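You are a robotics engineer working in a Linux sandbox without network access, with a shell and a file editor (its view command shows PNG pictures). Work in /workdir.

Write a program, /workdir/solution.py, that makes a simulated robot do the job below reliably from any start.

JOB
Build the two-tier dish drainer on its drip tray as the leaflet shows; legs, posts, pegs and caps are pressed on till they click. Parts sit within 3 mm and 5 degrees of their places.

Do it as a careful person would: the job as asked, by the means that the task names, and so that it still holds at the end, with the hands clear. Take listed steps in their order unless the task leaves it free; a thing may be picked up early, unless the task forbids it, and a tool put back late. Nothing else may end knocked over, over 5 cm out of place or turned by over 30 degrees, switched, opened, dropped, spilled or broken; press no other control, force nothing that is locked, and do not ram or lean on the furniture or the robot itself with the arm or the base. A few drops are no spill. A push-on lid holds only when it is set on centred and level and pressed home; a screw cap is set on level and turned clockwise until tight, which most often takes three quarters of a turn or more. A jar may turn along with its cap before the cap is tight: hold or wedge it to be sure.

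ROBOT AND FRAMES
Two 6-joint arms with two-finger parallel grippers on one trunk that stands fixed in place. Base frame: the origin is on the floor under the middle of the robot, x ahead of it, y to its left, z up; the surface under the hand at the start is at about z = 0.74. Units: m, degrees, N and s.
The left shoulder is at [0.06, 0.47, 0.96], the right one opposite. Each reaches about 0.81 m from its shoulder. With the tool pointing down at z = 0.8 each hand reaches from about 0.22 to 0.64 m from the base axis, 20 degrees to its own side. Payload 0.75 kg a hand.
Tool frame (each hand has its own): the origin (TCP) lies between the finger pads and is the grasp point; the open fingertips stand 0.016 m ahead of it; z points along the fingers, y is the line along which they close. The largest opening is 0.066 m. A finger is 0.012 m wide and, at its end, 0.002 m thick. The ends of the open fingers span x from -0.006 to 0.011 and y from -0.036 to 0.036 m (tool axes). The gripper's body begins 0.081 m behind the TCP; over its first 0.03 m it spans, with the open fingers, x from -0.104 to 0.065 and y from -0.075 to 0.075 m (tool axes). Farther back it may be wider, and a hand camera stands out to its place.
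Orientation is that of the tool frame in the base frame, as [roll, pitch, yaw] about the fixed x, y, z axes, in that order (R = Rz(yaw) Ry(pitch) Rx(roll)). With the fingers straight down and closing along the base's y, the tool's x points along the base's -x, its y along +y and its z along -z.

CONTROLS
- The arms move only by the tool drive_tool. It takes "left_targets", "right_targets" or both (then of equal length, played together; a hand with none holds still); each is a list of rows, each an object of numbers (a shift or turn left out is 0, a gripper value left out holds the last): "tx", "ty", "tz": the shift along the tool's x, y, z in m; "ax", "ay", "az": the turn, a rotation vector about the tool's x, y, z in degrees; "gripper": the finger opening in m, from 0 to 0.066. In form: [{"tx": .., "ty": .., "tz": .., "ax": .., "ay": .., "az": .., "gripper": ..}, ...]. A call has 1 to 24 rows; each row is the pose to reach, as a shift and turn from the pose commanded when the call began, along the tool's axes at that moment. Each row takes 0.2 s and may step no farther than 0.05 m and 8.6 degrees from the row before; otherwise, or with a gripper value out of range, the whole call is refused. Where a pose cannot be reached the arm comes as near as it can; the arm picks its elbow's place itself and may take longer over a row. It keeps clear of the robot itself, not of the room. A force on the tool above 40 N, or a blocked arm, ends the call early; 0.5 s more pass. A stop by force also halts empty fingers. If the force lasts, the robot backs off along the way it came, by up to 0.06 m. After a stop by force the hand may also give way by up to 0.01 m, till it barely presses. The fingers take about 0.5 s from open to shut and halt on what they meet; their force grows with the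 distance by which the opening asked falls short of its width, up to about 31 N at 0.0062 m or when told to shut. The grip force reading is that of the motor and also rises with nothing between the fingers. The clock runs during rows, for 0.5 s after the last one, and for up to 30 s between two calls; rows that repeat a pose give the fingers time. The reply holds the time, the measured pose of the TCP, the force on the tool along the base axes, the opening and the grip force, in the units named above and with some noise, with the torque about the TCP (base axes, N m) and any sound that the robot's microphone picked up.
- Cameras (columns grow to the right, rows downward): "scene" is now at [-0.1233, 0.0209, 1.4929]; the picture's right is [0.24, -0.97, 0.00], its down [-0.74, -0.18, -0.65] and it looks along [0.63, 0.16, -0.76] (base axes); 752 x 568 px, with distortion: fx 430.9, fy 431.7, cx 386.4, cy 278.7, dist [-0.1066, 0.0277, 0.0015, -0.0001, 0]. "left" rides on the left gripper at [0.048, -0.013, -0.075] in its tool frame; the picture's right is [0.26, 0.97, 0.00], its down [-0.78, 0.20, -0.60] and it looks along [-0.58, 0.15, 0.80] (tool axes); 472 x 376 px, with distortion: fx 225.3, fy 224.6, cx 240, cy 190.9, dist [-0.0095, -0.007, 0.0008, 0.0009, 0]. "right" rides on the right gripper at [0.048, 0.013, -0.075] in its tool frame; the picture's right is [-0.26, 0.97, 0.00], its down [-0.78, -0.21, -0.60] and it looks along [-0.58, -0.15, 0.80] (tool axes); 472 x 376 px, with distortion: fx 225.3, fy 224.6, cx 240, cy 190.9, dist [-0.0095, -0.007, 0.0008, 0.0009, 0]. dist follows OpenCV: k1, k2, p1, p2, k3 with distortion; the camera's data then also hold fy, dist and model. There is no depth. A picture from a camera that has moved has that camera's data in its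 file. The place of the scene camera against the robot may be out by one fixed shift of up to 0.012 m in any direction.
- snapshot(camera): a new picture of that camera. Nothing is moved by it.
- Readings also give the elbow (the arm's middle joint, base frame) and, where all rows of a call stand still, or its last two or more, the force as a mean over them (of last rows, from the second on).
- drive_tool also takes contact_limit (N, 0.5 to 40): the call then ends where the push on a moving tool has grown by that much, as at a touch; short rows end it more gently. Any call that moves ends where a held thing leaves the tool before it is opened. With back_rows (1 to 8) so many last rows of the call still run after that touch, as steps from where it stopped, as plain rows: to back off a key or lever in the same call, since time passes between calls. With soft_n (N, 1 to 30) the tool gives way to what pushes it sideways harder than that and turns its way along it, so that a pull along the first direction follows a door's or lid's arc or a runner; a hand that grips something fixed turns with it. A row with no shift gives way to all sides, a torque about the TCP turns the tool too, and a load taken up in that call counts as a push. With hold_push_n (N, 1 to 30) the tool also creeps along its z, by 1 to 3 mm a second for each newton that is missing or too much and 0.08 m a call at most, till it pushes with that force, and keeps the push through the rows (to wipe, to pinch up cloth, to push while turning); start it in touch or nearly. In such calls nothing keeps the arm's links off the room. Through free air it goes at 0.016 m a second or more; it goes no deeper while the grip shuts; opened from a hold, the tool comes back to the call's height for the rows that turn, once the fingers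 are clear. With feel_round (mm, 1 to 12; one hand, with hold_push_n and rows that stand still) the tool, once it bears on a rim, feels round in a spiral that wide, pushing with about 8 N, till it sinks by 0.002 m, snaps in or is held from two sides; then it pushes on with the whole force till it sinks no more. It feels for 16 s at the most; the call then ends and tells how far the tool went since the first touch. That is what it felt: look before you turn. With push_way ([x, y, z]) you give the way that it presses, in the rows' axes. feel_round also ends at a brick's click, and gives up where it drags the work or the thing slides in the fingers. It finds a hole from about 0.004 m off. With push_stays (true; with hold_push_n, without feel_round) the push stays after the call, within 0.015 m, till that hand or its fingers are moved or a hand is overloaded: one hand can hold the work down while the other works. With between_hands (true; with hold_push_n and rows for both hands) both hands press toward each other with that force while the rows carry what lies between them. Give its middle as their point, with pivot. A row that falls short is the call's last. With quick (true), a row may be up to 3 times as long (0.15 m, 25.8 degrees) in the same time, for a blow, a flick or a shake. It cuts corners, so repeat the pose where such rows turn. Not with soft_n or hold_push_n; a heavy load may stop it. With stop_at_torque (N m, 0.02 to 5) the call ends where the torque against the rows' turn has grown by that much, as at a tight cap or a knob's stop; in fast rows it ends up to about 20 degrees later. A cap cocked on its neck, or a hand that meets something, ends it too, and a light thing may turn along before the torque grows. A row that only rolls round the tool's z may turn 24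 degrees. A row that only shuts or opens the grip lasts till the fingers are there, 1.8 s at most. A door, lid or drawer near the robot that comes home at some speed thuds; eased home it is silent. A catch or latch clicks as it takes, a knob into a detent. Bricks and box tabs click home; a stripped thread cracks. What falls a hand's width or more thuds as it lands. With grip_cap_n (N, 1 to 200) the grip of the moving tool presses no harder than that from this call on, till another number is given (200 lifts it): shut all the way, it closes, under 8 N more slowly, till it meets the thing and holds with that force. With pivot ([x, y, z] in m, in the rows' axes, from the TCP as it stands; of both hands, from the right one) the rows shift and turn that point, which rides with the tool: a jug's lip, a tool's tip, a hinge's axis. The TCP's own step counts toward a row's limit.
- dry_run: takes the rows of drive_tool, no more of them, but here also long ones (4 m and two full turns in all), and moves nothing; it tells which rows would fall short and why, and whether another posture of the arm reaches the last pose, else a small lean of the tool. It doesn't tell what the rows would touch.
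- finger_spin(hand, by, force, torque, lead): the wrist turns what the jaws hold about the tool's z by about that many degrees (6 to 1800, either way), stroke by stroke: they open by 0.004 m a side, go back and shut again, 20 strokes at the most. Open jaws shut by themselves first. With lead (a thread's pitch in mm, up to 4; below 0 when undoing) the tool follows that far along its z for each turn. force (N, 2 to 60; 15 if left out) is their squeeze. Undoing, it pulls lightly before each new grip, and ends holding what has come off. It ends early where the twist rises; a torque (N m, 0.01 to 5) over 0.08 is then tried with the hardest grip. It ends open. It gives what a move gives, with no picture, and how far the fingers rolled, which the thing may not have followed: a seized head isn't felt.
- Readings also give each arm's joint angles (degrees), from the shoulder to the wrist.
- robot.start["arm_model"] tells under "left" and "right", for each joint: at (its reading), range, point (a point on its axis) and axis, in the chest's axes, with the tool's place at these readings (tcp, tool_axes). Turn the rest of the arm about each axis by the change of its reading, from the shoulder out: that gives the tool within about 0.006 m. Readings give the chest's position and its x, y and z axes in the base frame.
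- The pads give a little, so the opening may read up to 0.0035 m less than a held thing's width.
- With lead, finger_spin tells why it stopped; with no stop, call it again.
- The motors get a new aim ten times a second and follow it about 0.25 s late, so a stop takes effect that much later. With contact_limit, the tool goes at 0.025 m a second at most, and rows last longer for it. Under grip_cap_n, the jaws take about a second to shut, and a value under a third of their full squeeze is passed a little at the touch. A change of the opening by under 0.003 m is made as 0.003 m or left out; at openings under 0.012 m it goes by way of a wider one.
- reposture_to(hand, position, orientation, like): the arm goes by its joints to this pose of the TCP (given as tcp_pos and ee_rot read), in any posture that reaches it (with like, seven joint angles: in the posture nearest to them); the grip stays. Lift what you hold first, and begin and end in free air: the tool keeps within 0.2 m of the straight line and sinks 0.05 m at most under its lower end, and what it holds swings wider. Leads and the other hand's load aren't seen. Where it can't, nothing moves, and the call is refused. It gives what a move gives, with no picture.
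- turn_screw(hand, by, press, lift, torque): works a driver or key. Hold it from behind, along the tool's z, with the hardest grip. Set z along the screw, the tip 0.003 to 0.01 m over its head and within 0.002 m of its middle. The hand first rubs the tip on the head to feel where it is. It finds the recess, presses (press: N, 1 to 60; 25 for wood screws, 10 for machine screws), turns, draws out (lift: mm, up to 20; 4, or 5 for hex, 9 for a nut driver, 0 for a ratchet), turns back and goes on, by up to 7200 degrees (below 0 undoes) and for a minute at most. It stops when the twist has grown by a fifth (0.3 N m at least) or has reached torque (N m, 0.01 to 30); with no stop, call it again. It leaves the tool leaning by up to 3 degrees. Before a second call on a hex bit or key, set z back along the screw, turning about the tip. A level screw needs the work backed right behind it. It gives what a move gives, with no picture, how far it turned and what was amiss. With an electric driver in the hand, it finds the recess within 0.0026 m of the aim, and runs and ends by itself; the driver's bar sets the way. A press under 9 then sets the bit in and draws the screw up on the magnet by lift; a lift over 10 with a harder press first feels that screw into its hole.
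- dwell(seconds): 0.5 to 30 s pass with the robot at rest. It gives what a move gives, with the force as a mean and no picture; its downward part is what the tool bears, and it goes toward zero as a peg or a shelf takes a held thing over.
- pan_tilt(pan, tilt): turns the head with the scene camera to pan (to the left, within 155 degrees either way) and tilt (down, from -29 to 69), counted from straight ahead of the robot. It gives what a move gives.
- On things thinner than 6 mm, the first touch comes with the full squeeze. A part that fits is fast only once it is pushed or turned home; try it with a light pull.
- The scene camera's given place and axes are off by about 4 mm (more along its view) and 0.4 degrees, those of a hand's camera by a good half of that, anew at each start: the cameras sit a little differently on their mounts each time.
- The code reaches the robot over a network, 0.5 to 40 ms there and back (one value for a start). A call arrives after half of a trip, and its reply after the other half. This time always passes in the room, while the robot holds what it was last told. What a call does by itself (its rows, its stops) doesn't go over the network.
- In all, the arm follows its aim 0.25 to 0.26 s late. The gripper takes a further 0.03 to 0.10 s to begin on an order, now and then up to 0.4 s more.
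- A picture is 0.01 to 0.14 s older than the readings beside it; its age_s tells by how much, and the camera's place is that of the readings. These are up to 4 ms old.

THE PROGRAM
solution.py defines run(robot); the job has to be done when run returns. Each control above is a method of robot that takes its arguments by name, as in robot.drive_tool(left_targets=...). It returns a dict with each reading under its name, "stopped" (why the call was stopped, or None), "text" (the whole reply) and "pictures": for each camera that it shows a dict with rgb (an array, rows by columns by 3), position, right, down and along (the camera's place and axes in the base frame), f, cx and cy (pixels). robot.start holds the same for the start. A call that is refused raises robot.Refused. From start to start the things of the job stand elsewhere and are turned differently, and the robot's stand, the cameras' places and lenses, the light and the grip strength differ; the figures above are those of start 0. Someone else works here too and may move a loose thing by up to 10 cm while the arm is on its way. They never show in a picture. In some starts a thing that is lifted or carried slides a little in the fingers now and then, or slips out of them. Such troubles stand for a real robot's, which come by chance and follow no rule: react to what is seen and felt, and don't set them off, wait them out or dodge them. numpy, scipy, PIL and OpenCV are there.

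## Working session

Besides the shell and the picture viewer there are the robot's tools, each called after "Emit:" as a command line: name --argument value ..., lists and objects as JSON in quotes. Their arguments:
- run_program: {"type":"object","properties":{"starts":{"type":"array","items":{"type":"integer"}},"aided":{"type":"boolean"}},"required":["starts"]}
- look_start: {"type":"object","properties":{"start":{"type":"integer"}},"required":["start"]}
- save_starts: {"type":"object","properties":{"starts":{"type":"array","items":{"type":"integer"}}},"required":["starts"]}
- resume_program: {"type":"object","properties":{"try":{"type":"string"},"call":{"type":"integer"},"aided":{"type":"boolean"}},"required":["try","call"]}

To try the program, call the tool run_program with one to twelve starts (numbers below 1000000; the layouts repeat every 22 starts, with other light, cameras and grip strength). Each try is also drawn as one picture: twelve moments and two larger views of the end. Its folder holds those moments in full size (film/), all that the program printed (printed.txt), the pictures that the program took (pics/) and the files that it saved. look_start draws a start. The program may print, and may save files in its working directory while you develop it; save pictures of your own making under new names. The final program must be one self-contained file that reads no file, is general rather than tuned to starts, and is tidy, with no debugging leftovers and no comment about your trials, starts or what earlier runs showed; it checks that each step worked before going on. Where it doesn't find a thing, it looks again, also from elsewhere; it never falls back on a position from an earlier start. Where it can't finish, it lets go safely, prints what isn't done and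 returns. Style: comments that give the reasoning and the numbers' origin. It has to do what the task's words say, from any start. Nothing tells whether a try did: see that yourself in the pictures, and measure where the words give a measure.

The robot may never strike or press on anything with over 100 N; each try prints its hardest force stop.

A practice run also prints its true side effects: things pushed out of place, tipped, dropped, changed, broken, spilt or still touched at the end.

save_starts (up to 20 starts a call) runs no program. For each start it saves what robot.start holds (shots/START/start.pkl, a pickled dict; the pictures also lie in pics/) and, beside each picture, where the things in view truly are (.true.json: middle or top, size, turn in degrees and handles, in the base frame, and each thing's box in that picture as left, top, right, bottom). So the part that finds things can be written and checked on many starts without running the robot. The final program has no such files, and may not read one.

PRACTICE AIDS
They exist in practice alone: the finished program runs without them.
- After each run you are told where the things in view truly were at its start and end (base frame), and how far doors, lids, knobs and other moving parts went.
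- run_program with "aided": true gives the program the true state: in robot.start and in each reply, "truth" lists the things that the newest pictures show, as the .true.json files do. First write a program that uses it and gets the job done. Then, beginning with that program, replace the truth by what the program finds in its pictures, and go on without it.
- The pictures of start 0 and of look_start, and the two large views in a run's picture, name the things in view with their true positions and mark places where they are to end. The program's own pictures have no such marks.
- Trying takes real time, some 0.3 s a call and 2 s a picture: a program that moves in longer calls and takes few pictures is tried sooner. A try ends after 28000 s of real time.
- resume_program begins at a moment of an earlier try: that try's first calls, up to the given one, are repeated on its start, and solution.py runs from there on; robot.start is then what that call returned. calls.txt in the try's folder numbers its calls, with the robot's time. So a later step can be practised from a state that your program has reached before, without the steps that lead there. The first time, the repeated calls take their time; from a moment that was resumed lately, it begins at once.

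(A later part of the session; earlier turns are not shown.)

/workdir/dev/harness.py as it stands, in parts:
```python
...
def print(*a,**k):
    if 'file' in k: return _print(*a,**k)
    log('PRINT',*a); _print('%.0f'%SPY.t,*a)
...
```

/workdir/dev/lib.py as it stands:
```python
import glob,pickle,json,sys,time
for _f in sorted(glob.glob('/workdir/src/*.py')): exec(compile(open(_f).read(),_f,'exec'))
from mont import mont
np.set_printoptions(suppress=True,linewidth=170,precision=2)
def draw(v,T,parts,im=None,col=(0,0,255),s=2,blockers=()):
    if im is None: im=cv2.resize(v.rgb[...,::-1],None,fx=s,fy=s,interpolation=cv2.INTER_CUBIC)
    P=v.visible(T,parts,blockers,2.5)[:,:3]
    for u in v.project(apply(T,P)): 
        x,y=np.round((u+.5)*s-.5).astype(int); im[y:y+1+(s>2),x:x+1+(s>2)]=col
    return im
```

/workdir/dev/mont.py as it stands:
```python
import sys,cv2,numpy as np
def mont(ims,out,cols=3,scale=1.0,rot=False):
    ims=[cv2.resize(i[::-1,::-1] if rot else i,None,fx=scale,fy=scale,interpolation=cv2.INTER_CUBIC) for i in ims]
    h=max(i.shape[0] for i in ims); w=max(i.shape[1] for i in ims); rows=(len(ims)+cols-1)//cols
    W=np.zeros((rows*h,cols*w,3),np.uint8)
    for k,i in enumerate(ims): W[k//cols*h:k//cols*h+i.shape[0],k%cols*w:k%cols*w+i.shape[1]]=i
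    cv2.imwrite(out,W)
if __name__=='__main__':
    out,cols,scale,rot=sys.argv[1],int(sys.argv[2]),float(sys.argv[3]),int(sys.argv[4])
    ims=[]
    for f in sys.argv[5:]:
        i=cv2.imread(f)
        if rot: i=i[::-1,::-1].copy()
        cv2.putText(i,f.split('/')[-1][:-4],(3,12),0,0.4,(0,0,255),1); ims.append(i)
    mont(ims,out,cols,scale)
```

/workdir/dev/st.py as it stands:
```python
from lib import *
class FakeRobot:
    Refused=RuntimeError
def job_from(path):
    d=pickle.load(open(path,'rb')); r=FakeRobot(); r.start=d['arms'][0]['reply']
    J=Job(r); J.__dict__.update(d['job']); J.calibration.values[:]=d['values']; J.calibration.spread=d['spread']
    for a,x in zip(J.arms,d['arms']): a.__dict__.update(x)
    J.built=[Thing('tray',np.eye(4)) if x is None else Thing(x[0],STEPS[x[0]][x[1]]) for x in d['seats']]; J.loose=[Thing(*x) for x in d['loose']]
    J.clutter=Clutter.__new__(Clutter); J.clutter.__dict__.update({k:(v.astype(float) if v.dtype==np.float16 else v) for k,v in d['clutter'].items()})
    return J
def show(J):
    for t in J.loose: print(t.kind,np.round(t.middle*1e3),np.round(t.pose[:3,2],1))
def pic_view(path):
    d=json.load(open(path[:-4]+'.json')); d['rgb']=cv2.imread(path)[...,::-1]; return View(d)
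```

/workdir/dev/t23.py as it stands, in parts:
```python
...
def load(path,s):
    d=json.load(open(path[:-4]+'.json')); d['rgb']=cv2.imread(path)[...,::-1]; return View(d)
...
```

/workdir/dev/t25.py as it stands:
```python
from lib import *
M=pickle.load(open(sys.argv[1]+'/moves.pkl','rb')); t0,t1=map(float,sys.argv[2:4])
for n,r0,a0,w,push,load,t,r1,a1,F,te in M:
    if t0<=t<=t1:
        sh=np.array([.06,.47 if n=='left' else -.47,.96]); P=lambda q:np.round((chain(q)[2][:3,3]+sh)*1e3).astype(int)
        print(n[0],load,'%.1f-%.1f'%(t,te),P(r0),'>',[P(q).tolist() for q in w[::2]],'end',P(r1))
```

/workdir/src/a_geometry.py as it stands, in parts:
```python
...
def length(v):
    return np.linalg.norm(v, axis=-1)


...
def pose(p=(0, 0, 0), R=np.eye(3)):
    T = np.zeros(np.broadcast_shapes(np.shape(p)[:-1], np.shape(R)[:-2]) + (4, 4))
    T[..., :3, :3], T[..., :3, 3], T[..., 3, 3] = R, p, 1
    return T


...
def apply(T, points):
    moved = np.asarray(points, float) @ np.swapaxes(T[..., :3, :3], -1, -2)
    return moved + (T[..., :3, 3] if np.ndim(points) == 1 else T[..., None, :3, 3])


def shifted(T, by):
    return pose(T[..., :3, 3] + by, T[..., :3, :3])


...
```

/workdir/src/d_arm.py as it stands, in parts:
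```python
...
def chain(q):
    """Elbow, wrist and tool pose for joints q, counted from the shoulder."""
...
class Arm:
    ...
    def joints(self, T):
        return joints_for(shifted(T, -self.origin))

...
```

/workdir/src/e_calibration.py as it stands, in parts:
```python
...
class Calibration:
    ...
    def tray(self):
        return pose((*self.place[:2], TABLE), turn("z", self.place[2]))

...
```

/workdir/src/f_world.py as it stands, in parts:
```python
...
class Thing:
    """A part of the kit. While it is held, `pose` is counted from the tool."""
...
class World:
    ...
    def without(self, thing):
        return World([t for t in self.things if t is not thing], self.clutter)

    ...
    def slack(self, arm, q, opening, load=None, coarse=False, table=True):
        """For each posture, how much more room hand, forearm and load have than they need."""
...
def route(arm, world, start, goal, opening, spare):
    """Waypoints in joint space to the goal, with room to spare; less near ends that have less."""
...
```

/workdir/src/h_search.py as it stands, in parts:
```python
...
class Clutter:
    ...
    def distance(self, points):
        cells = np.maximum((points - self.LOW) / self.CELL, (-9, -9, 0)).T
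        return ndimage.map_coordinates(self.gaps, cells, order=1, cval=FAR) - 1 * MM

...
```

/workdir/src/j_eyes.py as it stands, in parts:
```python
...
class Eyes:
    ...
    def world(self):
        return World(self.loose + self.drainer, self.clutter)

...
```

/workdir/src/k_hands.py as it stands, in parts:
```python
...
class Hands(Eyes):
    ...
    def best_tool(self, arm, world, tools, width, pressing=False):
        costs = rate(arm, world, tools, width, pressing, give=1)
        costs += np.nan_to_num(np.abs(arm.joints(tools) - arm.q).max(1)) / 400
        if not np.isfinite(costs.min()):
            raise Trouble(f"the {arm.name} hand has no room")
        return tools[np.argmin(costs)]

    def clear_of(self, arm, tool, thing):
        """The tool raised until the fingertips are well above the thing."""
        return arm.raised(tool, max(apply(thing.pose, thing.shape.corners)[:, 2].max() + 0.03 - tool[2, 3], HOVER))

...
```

```bash
cd /workdir/dev; awk '$2>672 && $2<870' ../runs/022_start74/log.txt | cut -c1-150
```

```text
412  673.7   fit 164 post share 0.60 n 132 off [-2.2  0.   2.4  1.   0.4  0. ] 0.1s
412  673.7  SEAT post [-2.2  0.   2.4  1.   0.4  0. ] truth- [ 4.6 -0.3  0.5] tilt 0
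412  673.7 STATE 412
413  673.7   fit 165 post share 0.58 n 681 off [ 0.4  0.3  0.3  0.1 -0.1 -0.1] 0.3s
413  673.7 ===== MOVE glass tier [ 393.2 -369.6  761.3] axis [-0.  0.  1.] right lean 54 at [0, 0, 15] to seat [-35.   0. 165.]
417  686.9   fit 166 glass tier share 0.71 n 808 off [ 2.6  1.1 -1.1  0.1 -0.5  0.1] 0.2s
417  686.9  loose [ 391.1 -367.9  760.1] hd -65 lead 0.00 truth- [ 5.9 -1.1  0.9] tilt 0
421  693.5  closed 8.4 off [ 0.9  1.   0.4  0.1 -0.  -0.1] q [ 29.9  53.1  81.9 -21.3  95.4 161.1]
423  695.4   fit 167 glass tier share 0.52 n 200 off [ 0.2 -1.  -0.1 -0.1  0.2 -0.4] 0.2s
423  695.4   fit 168 glass tier share 0.51 n 200 off [ 0.2 -1.1 -0.1 -0.1  0.2 -0.4] 0.2s
423  695.4  load open 8.4 F 33 truth- [ 4.1 -0.7  1.2] tilt 0
426  706.3   fit 169 glass tier share 0.56 n 89 off [-0.   0.5  0.5 -0.5 -0.2  0.1] 0.2s
426  706.3   fit 170 glass tier share 0.58 n 154 off [ 0.4  0.8 -0.1 -0.1 -0.5  0.8] 0.1s
426  706.3  load open 8.4 F 33 truth- [ 3.3  1.6 -0.5] tilt 1
426  706.3   fit 171 post share 0.00 n 0 off [0. 0. 0. 0. 0. 0.] 0.1s
429  709.5   fit 172 glass tier share 0.60 n 151 off [ 0.3  0.2 -0.6  0.4 -0.3  0.6] 0.1s
429  709.5   fit 173 glass tier share 0.60 n 159 off [ 0.5  0.3 -0.6  0.5 -0.3  0.8] 0.1s
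429  709.5  load open 8.4 F 33 truth- [4.4 2.1 0.1] tilt 1
429  709.5   fit 174 post share 0.00 n 0 off [0. 0. 0. 0. 0. 0.] 0.1s
433  717.5    start q [ 59.5  58.6  32.5 -36.1  45.2  46.7] at [ 1.1  0.3 14.3] axis [-0.2  0.2] F [-3.2 -5.8 -2.4] open 8.4
436  720.4   fit 175 glass tier share 0.95 n 29 off [ 0.2 -0.4  1.3 -1.5 -1.  -0. ] 0.1s
436  720.4    push 2 at [ 2.1 -0.2  1.6] axis [-1.2  1.7] F [-1.5 -2.7  0.6] open 8.4
438  721.9   fit 176 glass tier share 0.90 n 40 off [-0.  -0.  -0.7 -0.4 -0.   0.1] 0.1s
438  721.9    push 2 at [0.5 0.8 0.7] axis [-0.8  1.6] F [-1.6 -1.   5.3] open 8.4
440  723.1   fit 177 glass tier share 0.90 n 40 off [-0.   0.1  0.1 -0.   0.1  0.2] 0.1s
440  723.1    push 3 at [0.6 0.8 0.8] axis [-0.8  1.7] F [-2.1 -5.1  6.9] open 8.4
442  724.4   fit 178 glass tier share 0.92 n 40 off [ 0.   0.  -0.1 -0.  -0.1  0.1] 0.1s
442  724.4    push 4 at [0.3 1.  0.6] axis [-0.8  1.6] F [-1.3 -2.2  9.6] open 8.4
444  725.9   fit 179 glass tier share 0.95 n 41 off [-0.   0.  -0.1 -0.1  0.   0.1] 0.2s
444  725.9    push 6 at [0.1 1.2 0.5] axis [-0.7  1.5] F [-3.2 -1.2 11.2] open 8.4
446  727.4   fit 180 glass tier share 0.94 n 42 off [-0.   0.   0.   0.   0.   0.1] 0.1s
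446  727.4    push 8 at [0.2 1.1 0.5] axis [-0.7  1.5] F [-1.9 -3.5 12.6] open 8.4
447  728.8  pressed False
450  734.3   fit 181 glass tier share 0.32 n 283 off [ 0.6  0.7 -1.3  1.6  1.   1.1] 0.1s
450  734.3   fit 182 glass tier share 0.85 n 41 off [-0.3  0.6  0.4  0.3 -0.1 -0.2] 0.1s
450  734.3  load open 8.4 F 33 truth- [ 3.3  1.  -0.8] tilt 1
450  734.3   fit 183 post share 0.00 n 0 off [0. 0. 0. 0. 0. 0.] 0.1s
452  735.7   fit 184 glass tier share 0.74 n 82 off [ 0.8 -1.2 -0.8  0.7  0.5  1. ] 0.1s
452  735.7  load open 8.4 F 33 truth- [ 5.   2.3 -0.1] tilt 1
452  735.7   fit 185 post share 0.00 n 0 off [0. 0. 0. 0. 0. 0.] 0.1s
454  739.4    start q [ 60.1  59.2  32.2 -39.6  45.4  50.3] at [ 0.4  0.5 14.9] axis [-0.  -0.2] F [-1.5 -5.  -1.5] open 8.4
457  742.0   fit 186 glass tier share 0.60 n 51 off [ 0.5  0.  -1.1 -1.  -2.3  0.3] 0.1s
457  742.0   fit 187 glass tier share 0.48 n 76 off [-4.1  7.3 -2.1 -1.2  0.2  1.1] 0.1s
457  742.0    push 2 at [-0.4  0.4 10.8] axis [-1.6  0.6] F [0.4 1.9 7.2] open 8.4
459  743.6   fit 188 glass tier share 0.00 n 2 off [0. 0. 0. 0. 0. 0.] 0.1s
459  743.6   fit 189 glass tier share 0.00 n 2 off [0. 0. 0. 0. 0. 0.] 0.1s
459  743.6    push 3.5 at [ 3.4  0.2 -0.7] axis [-2.8  1.4] F [-0.4 -2.3  2.8] open 8.0
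461  744.9   fit 190 glass tier share 0.00 n 7 off [0. 0. 0. 0. 0. 0.] 0.1s
461  744.9   fit 191 glass tier share 0.00 n 2 off [0. 0. 0. 0. 0. 0.] 0.1s
461  744.9    push 2 at [ 1.2  1.7 -0.8] axis [-2.1  0.6] F [-2.9 -3.   7.9] open 8.0
463  746.3   fit 192 glass tier share 0.00 n 9 off [0. 0. 0. 0. 0. 0.] 0.1s
463  746.3   fit 193 glass tier share 0.00 n 2 off [0. 0. 0. 0. 0. 0.] 0.1s
463  746.3    push 3 at [ 1.   1.7 -0.8] axis [-1.8  0.6] F [-2.9 -1.9 10.8] open 8.0
465  747.6   fit 194 glass tier share 0.00 n 3 off [0. 0. 0. 0. 0. 0.] 0.1s
465  747.6   fit 195 glass tier share 0.00 n 2 off [0. 0. 0. 0. 0. 0.] 0.1s
465  747.6    push 4 at [ 1.1  1.6 -0.8] axis [-2.1  0.7] F [-3.1 -2.2  7.9] open 8.0
467  749.2   fit 196 glass tier share 0.00 n 2 off [0. 0. 0. 0. 0. 0.] 0.1s
467  749.2   fit 197 glass tier share 0.00 n 2 off [0. 0. 0. 0. 0. 0.] 0.1s
467  749.2    push 6 at [ 1.1  1.6 -0.9] axis [-2.2  0.7] F [-4.5 -6.1 10.8] open 8.0
469  750.7   fit 198 glass tier share 0.00 n 7 off [0. 0. 0. 0. 0. 0.] 0.1s
469  750.7   fit 199 glass tier share 0.00 n 3 off [0. 0. 0. 0. 0. 0.] 0.1s
469  750.7    push 8 at [ 0.9  1.6 -0.9] axis [-2.1  0.8] F [-4.3 -7.4 13.9] open 8.0
470  752.3  pressed False
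471  755.2 PRINT Looking the work over: the glass tier does not go home
475  765.2   fit 200 post share 0.61 n 1093 off [-0.3  0.9 -0.3 -0.1 -0.1 -0.1] 0.2s
475  765.2 ===== PUT AWAY glass tier
476  765.2   fit 201 glass tier share 0.74 n 43 off [-0.3 -0.   2.   0.5  1.6 -0.2] 0.1s
476  765.2  load open 8.0 F 34 truth- [ 5.2  0.4 -1.2] tilt 55
479  774.6   fit 202 glass tier share 0.93 n 47 off [ 0.  -0.1 -1.2 -0.7 -0.2  0.1] 0.1s
479  774.6  load open 8.0 F 33 truth- [5.2 3.8 2. ] tilt 1
483  781.3 STATE 483
484  781.3   fit 203 post share 0.60 n 1093 off [-0.1  0.7 -0.3 -0.1 -0.1 -0. ] 0.2s
484  781.3 ===== MOVE glass tier [ 489.7 -449.4  761.1] axis [0. 0. 1.] right lean 54 at [0, 0, 15] to seat [-35.   0. 165.]
486  783.0   fit 204 glass tier share 0.71 n 846 off [ 0.3 -0.9 -1.9  0.7  0.6  0. ] 0.2s
486  783.0  loose [ 490.2 -448.2  759.2] hd 83 lead 0.00 truth- [4.8 3.2 1.8] tilt 0
489  788.0  closed 8.4 off [ 1.  -0.5 -0.2  0.2  0.1  0. ] q [ -19.3   43.5  104.5   65.3   61.2 -143.2]
491  790.0   fit 205 glass tier share 0.52 n 214 off [-0.2  0.4 -0.2 -0.   0.3 -0.2] 0.1s
491  790.0   fit 206 glass tier share 0.52 n 214 off [-0.2  0.4 -0.2 -0.   0.3 -0.2] 0.1s
491  790.0  load open 8.4 F 33 truth- [6.3 3.3 1.9] tilt 0
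494  799.4   fit 207 glass tier share 0.58 n 94 off [-0.   0.1  0.5  0.8 -0.2 -0.1] 0.2s
494  799.4   fit 208 glass tier share 0.42 n 263 off [-0.4 -0.5  0.3 -0.3 -0.4  0.6] 0.1s
494  799.4  load open 8.4 F 32 truth- [ 3.8  2.1 -0.4] tilt 0
494  799.4   fit 209 post share 0.00 n 0 off [0. 0. 0. 0. 0. 0.] 0.1s
499  807.1   fit 210 glass tier share 0.55 n 179 off [-0.2 -0.1 -0.7 -0.4  0.   0.2] 0.1s
499  807.1   fit 211 glass tier share 0.58 n 138 off [-0.1 -0.2 -0.1 -0.4 -0.4  0.1] 0.1s
499  807.1  load open 8.4 F 33 truth- [4.3 1.9 0.3] tilt 1
499  807.1   fit 212 post share 0.00 n 0 off [0. 0. 0. 0. 0. 0.] 0.1s
501  811.3    start q [ 59.5  58.4  32.8 -36.3  44.7  46.5] at [ 0.   0.6 15. ] axis [-0.  -0.1] F [-2.3 -6.4 -2.2] open 8.4
504  814.2   fit 213 glass tier share 0.52 n 120 off [-0.1 -0.5  0.8 -0.  -0.3  0.4] 0.2s
504  814.2   fit 214 glass tier share 0.86 n 31 off [-0.1  0.3  1.2  1.8  1.  -0.2] 0.1s
504  814.2    push 2 at [1.3 0.3 2.3] axis [-1.4  2.1] F [ 0.4 -1.3  0.5] open 8.4
506  815.9   fit 215 glass tier share 0.87 n 40 off [ 0.  -0.  -0.4  0.3 -0.1  0.2] 0.1s
506  815.9    push 2 at [-0.   1.5  1. ] axis [-0.9  1.8] F [-0.5 -1.9  6.5] open 8.4
508  817.1   fit 216 glass tier share 0.94 n 40 off [ 0.  -0.  -0.1  0.1  0.   0.2] 0.1s
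508  817.1    push 3 at [-0.3  1.6  0.8] axis [-0.8  1.5] F [-1.5 -2.8  8.3] open 8.4
510  818.4   fit 217 glass tier share 0.96 n 42 off [ 0.  -0.  -0.1  0.   0.   0.1] 0.1s
510  818.4    push 4 at [-0.3  1.7  0.7] axis [-0.7  1.5] F [-2.2 -4.3  8.5] open 8.4
512  819.9   fit 218 glass tier share 0.94 n 43 off [ 0.  -0.1  0.  -0.   0.   0.2] 0.1s
512  819.9    push 6 at [-0.3  1.6  0.7] axis [-0.7  1.5] F [-2.1 -3.6 10.9] open 8.4
514  821.3   fit 219 glass tier share 0.94 n 41 off [ 0.  -0.   0.  -0.   0.   0.1] 0.1s
514  821.3    push 8 at [-0.2  1.5  0.7] axis [-0.7  1.5] F [-1.7 -3.  12.9] open 8.4
515  822.8  pressed True
518  825.8   fit 220 glass tier share 0.69 n 740 off [ 0.8  2.3  0.2 -0.7 -0.1 -0.1] 0.2s
518  825.8  SEAT glass tier [ 0.8  2.3  0.2 -0.7 -0.1 -0.1] truth- [ 5.5  1.3 -0.1] tilt 0
518  825.8 STATE 518
519  825.8   fit 221 glass tier share 0.61 n 564 off [-0.1 -0.2  0.9 -0.2 -0.1 -0.3] 0.2s
519  825.8 ===== MOVE peg [319.5 -58.2 749.6] axis [-0.9  0.5 -0.1] left lean -45 at [0, 0, 30] to seat [-100.8    0.   171.4]
524  846.8   fit 222 peg share 0.93 n 79 off [ 0.2 -0.9  2.2 -5.5 -0.1 -0.4] 0.1s
524  846.8   fit 223 peg share 0.36 n 128 off [-0.5 -8.2  2.3 -4.7  0.1 -0.4] 0.1s
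524  846.8  loose [316.5 -59.2 749.3] hd 155 lead 1.47 truth- None
526  849.4   fit 224 peg share 0.94 n 81 off [ 0.3  0.2 -0.3 -0.1 -0.1 -0. ] 0.1s
526  849.4   fit 225 peg share 0.32 n 114 off [-0.1  0.3 -0.1  0.7 -0.2  0.1] 0.1s
526  849.4  loose [316.7 -59.6 749.1] hd 155 lead 2.95 truth- None
530  856.7    [drive_tool] None | left hand out of reach, approached as far as the arm can: row 6 (row 6: the arm would meet the robot's body; short b
530  856.7 PRINT Looking the work over: the left arm stopped: out of reach
535  868.5   fit 226 glass tier share 0.62 n 1449 off [ 0.  -0.3  0.9 -0.4 -0.3 -0.1] 0.3s
535  868.5 STATE 535
536  868.5   fit 227 glass tier share 0.62 n 1449 off [ 0.  -0.4  0.8 -0.3 -0.2 -0.1] 0.2s
536  868.5 ===== MOVE peg [316.7 -59.6 749.1] axis [-0.9  0.4 -0.1] left lean -58 at [0, 0, 30] to seat [-100.8    0.   171.4]
```

```bash
cd /workdir/dev; grep "^530" ../runs/022_start74/log.txt | cut -c1-420; python t25.py ../runs/022_start74 840 860 | cut -c1-200; python mont.py /tmp/a.png 3 0.55 0 ../runs/022_start74/fit{167,170,173,177,181,186}.jpg; python - <<'EOF'
from lib import *
M=pickle.load(open('../runs/022_start74/moves.pkl','rb'))
for m in M:
    if 849<m[6]<857: print(m[1],m[3][-1],m[7])
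EOF
```

```text
530  856.7    [drive_tool] None | left hand out of reach, approached as far as the arm can: row 6 (row 6: the arm would meet the robot's body; short by 0.003 m and 0.0 degrees)
530  856.7 PRINT Looking the work over: the left arm stopped: out of reach
l None 846.8-849.4 [298 -75 800] > [[305, -90, 880], [301, -74, 798]] end [305 -72 798]
l None 849.4-851.1 [305 -72 798] > [[302, -71, 792], [301, -74, 789]] end [302 -72 787]
l None 851.1-853.0 [302 -72 787] > [[302, -71, 792], [301, -74, 789]] end [302 -71 789]
l None 853.0-855.0 [302 -71 789] > [[302, -71, 792], [301, -74, 789]] end [302 -74 789]
l None 855.0-856.7 [302 -74 789] > [[301, -74, 775]] end [301 -73 764]
l None 857.4-859.1 [301 -73 764] > [[302, -73, 782]] end [302 -74 799]
l None 859.1-868.5 [302 -74 799] > [[307, -95, 988], [198, 669, 1051]] end [ 197  668 1052]
[ -76.52   45.66   86.18   76.67   35.2  -108.52] [ -76.94   46.93   85.74   77.84   35.07 -110.06] [ -76.79   46.95   86.16   77.96   34.92 -110.33]
[ -76.79   46.95   86.16   77.96   34.92 -110.33] [ -76.94   46.93   85.74   77.84   35.07 -110.06] [ -76.92   46.73   86.34   78.3    35.2  -110.46]
[ -76.92   46.73   86.34   78.3    35.2  -110.46] [ -76.94   46.93   85.74   77.84   35.07 -110.06] [ -76.9    47.02   85.58   77.73   35.18 -110.05]
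[ -76.9    47.02   85.58   77.73   35.18 -110.05] [ -76.94   50.58   84.78   81.28   34.45 -114.38] [ -76.9    50.23   84.8    80.43   34.69 -113.82]
```

View /tmp/a.png

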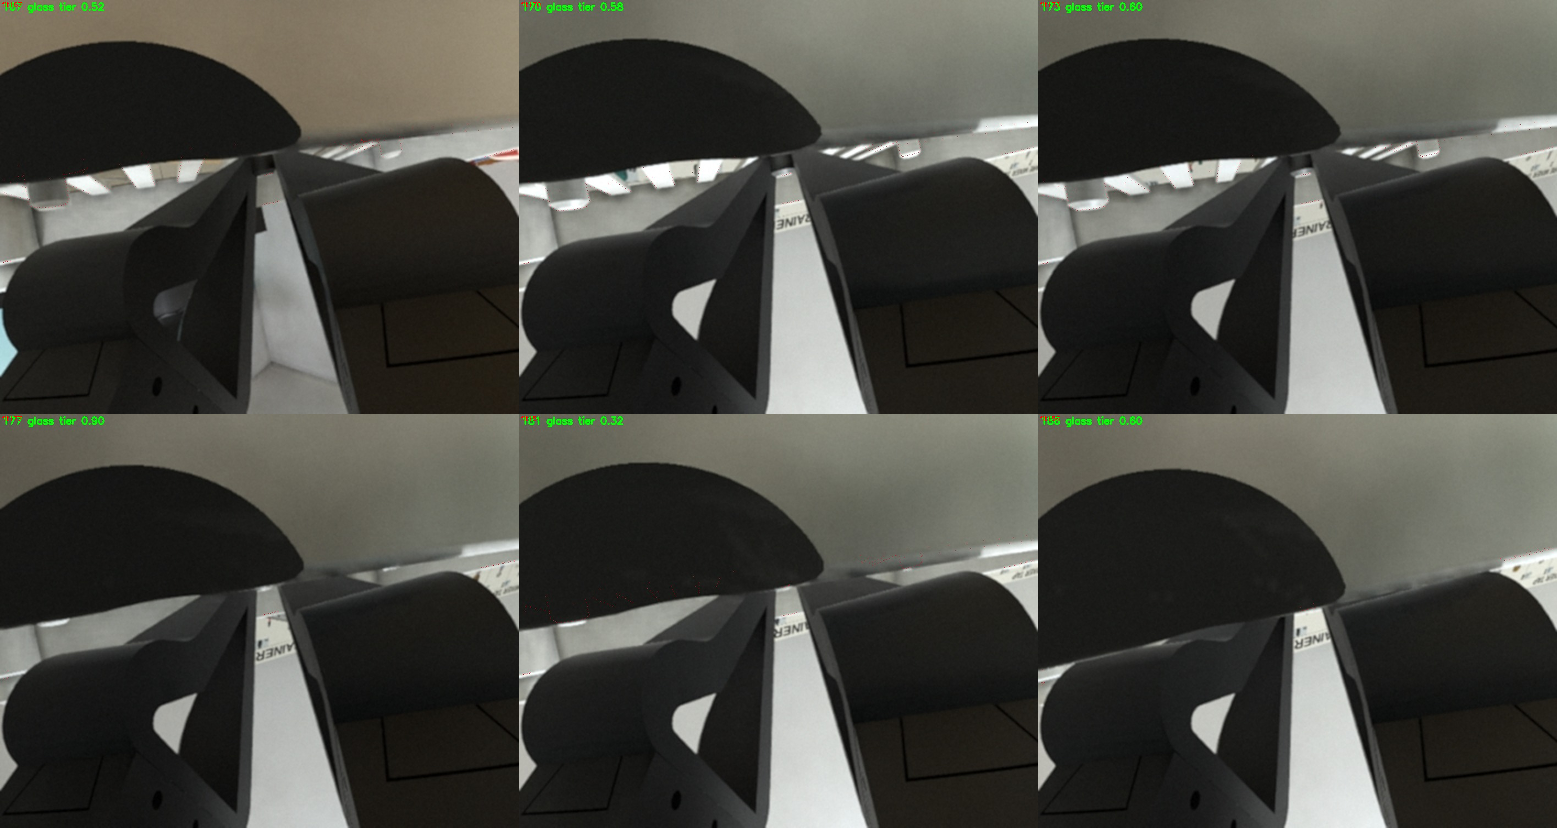

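```bash
cd /workdir/dev; cat > t26.py <<'EOF'
from st import *
np.seterr(all='ignore')
J=job_from('../runs/022_start74/state518.pkl'); a=J.arms[0]
q=np.array([-76.9,50.23,84.8,80.43,34.69,-113.82]); e,w,T=chain(q); T=shifted(T,a.shoulder); print(e+a.shoulder,w+a.shoulder,T[:3,3])
P=apply(T,BODY_SKIN); d=ROBOT.distance(P); i=d.argmin(); print('body',d.min(),P[i],BODY_SKIN[i]*1e3)
L=np.linspace(e,w,12)+a.shoulder; print(ROBOT.distance(L)*1e3); L=np.linspace(w+a.shoulder,T[:3,3],6); print(ROBOT.distance(L)*1e3)
for k in ('plate tier','glass tier'):
    G=GRASPS[k]; print(k,len(G.costs))
    for p in np.unique(G.points,axis=0):
        out={}
        for i in np.nonzero((G.points==p).all(1))[0]:
            T=G.poses[i,0]; cam=apply(T,np.array([.048,0,-.075])); out.setdefault(int(G.leans[i]),[]).append((int(SHAPES[k].distance(apply(T,BODY_SKIN)).min()*1e3),int(cam[2]*1e3)))
        print(p,{l:(min(v),max(v)[0]) for l,v in sorted(out.items()) if l>30 or l<-20})
EOF
python t26.py; grep -h "robot's body" ../runs/0[12]*/log.txt | cut -c1-200 | head
```

```text
[0.12 0.21 1.11] [0.17 0.   0.89] [ 0.3  -0.07  0.76]
body 0.01293940417539785 [ 0.17 -0.03  0.85] [  25.    -32.   -155.56]
[213.16 220.48 230.81 214.91 195.62 176.32 157.03 137.73 118.44  99.14  79.85  60.55]
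[ 60.55  43.02  52.72  78.48 104.96 131.45]
plate tier 125
[ 0.  0. 15.] {-36: ((41, 109), 41), -24: ((54, 110), 54), 32: ((36, 64), 36), 40: ((30, 52), 30), 46: ((24, 42), 24)}
[ 0.  67.8 18. ] {-36: ((27, 112), 28), -24: ((38, 113), 38), 32: ((19, 67), 20), 40: ((4, 55), 6), 46: ((3, 45), 3)}
[22.  0. 15.] {-36: ((33, 109), 33), -24: ((46, 110), 46), 32: ((36, 64), 36), 40: ((30, 52), 30), 46: ((24, 42), 24)}
[44.  0. 15.] {-36: ((32, 109), 32), -24: ((43, 110), 43), 32: ((36, 64), 36), 40: ((30, 52), 30), 46: ((24, 42), 24)}
[66.  0. 15.] {-36: ((27, 109), 27), -24: ((39, 110), 39), 32: ((28, 64), 28), 40: ((24, 52), 24), 46: ((21, 42), 21)}
[88.  0. 15.] {-36: ((28, 109), 28), -24: ((40, 110), 40), 32: ((23, 64), 23), 40: ((16, 52), 16)}
[112.8   0.   18. ] {-36: ((31, 112), 31), -24: ((43, 113), 43), 32: ((25, 67), 26), 40: ((19, 55), 20), 46: ((16, 45), 17), 54: ((13, 32), 14)}
glass tier 227
[ 0.   0.  15.5] {-36: ((12, 109), 37), -24: ((28, 110), 53), 32: ((27, 64), 33), 40: ((14, 52), 28), 46: ((4, 43), 22), 54: ((6, 30), 16)}
[ 0.  67.8 18. ] {-36: ((27, 112), 28), -24: ((38, 113), 38), 32: ((19, 67), 20), 40: ((4, 55), 6), 46: ((3, 45), 3)}
[65.8  0.  15.5] {-36: ((27, 109), 27), -24: ((40, 110), 40), 32: ((29, 64), 29), 40: ((24, 52), 24), 46: ((21, 43), 21), 54: ((19, 30), 19)}
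[112.8   0.   18. ] {-36: ((31, 112), 31), -24: ((43, 113), 43), 32: ((25, 67), 26), 40: ((19, 55), 20), 46: ((16, 45), 17), 54: ((13, 32), 14)}
530  856.7    [drive_tool] None | left hand out of reach, approached as far as the arm can: row 6 (row 6: the arm would meet the robot's body; short by 0.003 m and 0.0 degrees)
```

```bash
cd /workdir/dev; cat > t27.py <<'EOF'
from st import *
np.seterr(all='ignore')
J=job_from('../runs/022_start68/state452.pkl'); a=J.arms[1]
th=min([t for t in J.loose if t.kind=='peg'],key=lambda t:length(t.middle-(.62,-.045,.75))); G=GRASPS['peg']
k=[i for i in range(len(G.costs)) if G.leans[i]==-58][0]
tool=J.best_tool(a,J.world.without(th),th.pose@G.poses[k],G.widths[k]); J.loose.remove(th); a.load=Thing('peg',inv(tool)@th.pose); a.opening=.0198
a.reading=a.joints(shifted(tool,HOVER*UP))-a.errors[:6]
T=J.calibration.tray@STEPS['peg'][1]; tools=T@G.spins@inv(a.load.pose); t2=J.best_tool(a,J.world,tools,a.opening+.001,True); goal=a.joints(shifted(t2,HOVER*UP))
print(a.q,goal,J.world.slack(a,np.array([a.q,goal]),a.opening,a.load,True)*1e3)
for spare in (.022,.01,.003):
    t=time.time(); print(spare,route(a,J.world,a.q,goal,a.opening,spare),time.time()-t)
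J=job_from('../runs/022_start68/state447.pkl'); a=J.arms[1]
goal=a.joints(J.clear_of(a,tool,th)); print(a.q,goal,J.world.slack(a,np.array([a.q,goal]),.028,None,True)*1e3)
for spare in (.022,.01,.003):
    t=time.time(); print(spare,route(a,J.world,a.q,goal,.028,spare),time.time()-t)
EOF
python t27.py
```

```text
[36.59 64.2  41.56  4.06 37.8  -6.55] [ 45.07  46.16  51.9   52.93  46.59 111.33] [ 1.37 23.99]
0.022 None 0.14238667488098145
0.01 None 0.14586377143859863
0.003 None 0.14835023880004883
[  63.87   55.81   28.03  -31.72   44.23 -142.32] [36.58 64.25 41.46  4.07 37.85 -6.57] [23.28  1.33]
0.022 None 0.18556761741638184
0.01 None 0.17238831520080566
0.003 None 0.17641997337341309
```

```bash
cd /workdir/dev; cat > t28.py <<'EOF'
import glob,re,sys,collections,numpy as np
S=collections.defaultdict(list)
for f in sum([glob.glob('../runs/%s_*/log.txt'%r) for r in sys.argv[1:]],[]):
    L=open(f).read().split('\n'); fits=[]; kind=None
    for l in L:
        m=re.search(r'fit \d+ (.*) share ([\d.]+) n (\d+)',l)
        if m: fits.append((m[1],float(m[2]),int(m[3]),l.split()[0])); continue
        n=l.split()[0] if l.split() else ''
        fs=[x for x in fits if x[3]==n]
        for tag in ('loose [','load open','SEAT'):
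            if tag in l and fs:
                b=max(fs,key=lambda x:x[1]); S[tag,b[0]].append((b[1],b[2]))
        fits=[]
for k in sorted(S):
    a=np.array(S[k]); print(k,len(a),'share',np.percentile(a[:,0],(0,5,50,100)),'n',np.percentile(a[:,1],(0,5,50)))
EOF
python t28.py 020 022; grep -h -B3 "is not where it was" ../runs/022_start7[24]/log.txt | cut -c1-140
```

```text
('SEAT', 'cap') 19 share [0.72  0.747 0.89  0.98 ] n [57. 57. 63.]
('SEAT', 'cup') 8 share [0.71  0.759 0.92  0.98 ] n [160. 160. 160.]
('SEAT', 'glass tier') 8 share [0.69   0.6935 0.79   0.88  ] n [737.   738.05 970.5 ]
('SEAT', 'leg') 35 share [0.57 0.59 0.7  0.84] n [76.  79.7 91. ]
('SEAT', 'peg') 18 share [0.77   0.7955 0.89   0.97  ] n [63.  64.7 79. ]
('SEAT', 'plate tier') 8 share [0.69   0.6935 0.75   0.82  ] n [ 969.   1024.65 1460.  ]
('SEAT', 'post') 32 share [0.46   0.5265 0.645  0.88  ] n [ 90.   93.1 124. ]
('load open', 'cap') 61 share [0.73 0.79 0.92 0.97] n [51. 52. 57.]
('load open', 'cup') 24 share [0.72   0.7415 0.955  0.98  ] n [117. 117. 120.]
('load open', 'glass tier') 31 share [0.36  0.485 0.71  0.93 ] n [ 41.  45. 672.]
('load open', 'leg') 126 share [0.54 0.67 0.79 0.94] n [85. 88. 98.]
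('load open', 'peg') 83 share [0.7  0.74 0.87 0.96] n [64.  71.1 88. ]
('load open', 'plate tier') 24 share [0.63   0.6415 0.705  0.79  ] n [ 750.    753.05 1310.5 ]
('load open', 'post') 110 share [0.48   0.5645 0.76   0.94  ] n [ 88.   92.9 139. ]
('loose [', 'cap') 28 share [0.74  0.81  0.865 0.93 ] n [61.  64.7 74. ]
('loose [', 'cup') 11 share [0.74 0.77 0.96 0.99] n [153.  156.5 160. ]
('loose [', 'glass tier') 9 share [0.68  0.692 0.82  0.9  ] n [808.  823.2 929. ]
('loose [', 'leg') 69 share [0.45  0.674 0.79  0.93 ] n [ 31. 100. 138.]
('loose [', 'peg') 44 share [0.71   0.7615 0.88   0.96  ] n [77.  79.3 89.5]
('loose [', 'plate tier') 8 share [0.8   0.807 0.835 0.87 ] n [ 921.    994.85 1482.  ]
('loose [', 'post') 53 share [0.58 0.63 0.77 0.88] n [ 92.  98. 126.]
 78  165.6 ===== MOVE leg [335.8  35.5 750.3] axis [ 0.8 -0.7 -0. ] right lean 58 at [0, 0, 19] to seat [75. 65. 10.]
 80  172.8   fit 30 leg share 0.23 n 111 off [  0.   -8.4   1.4 -17.4  -0.   -0. ] 0.1s
 80  172.8   fit 31 leg share 0.23 n 96 off [ 0.  -0.3 -5.9 -9.2 -0.  -0. ] 0.1s
 80  172.8 PRINT Looking the work over: the leg is not where it was
--
 48  138.6  loose [323.8 259.8 750.3] hd -54 lead 0.18 truth- None
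 51  146.2   fit 19 leg share 0.19 n 88 off [  0.  -16.1  -2.4 -15.9   0.1   0. ] 0.1s
 51  146.2   fit 20 leg share 0.31 n 101 off [  0.1 -17.9   2.7  -8.1  -0.    0. ] 0.1s
 51  146.2 PRINT Looking the work over: the leg is not where it was
```

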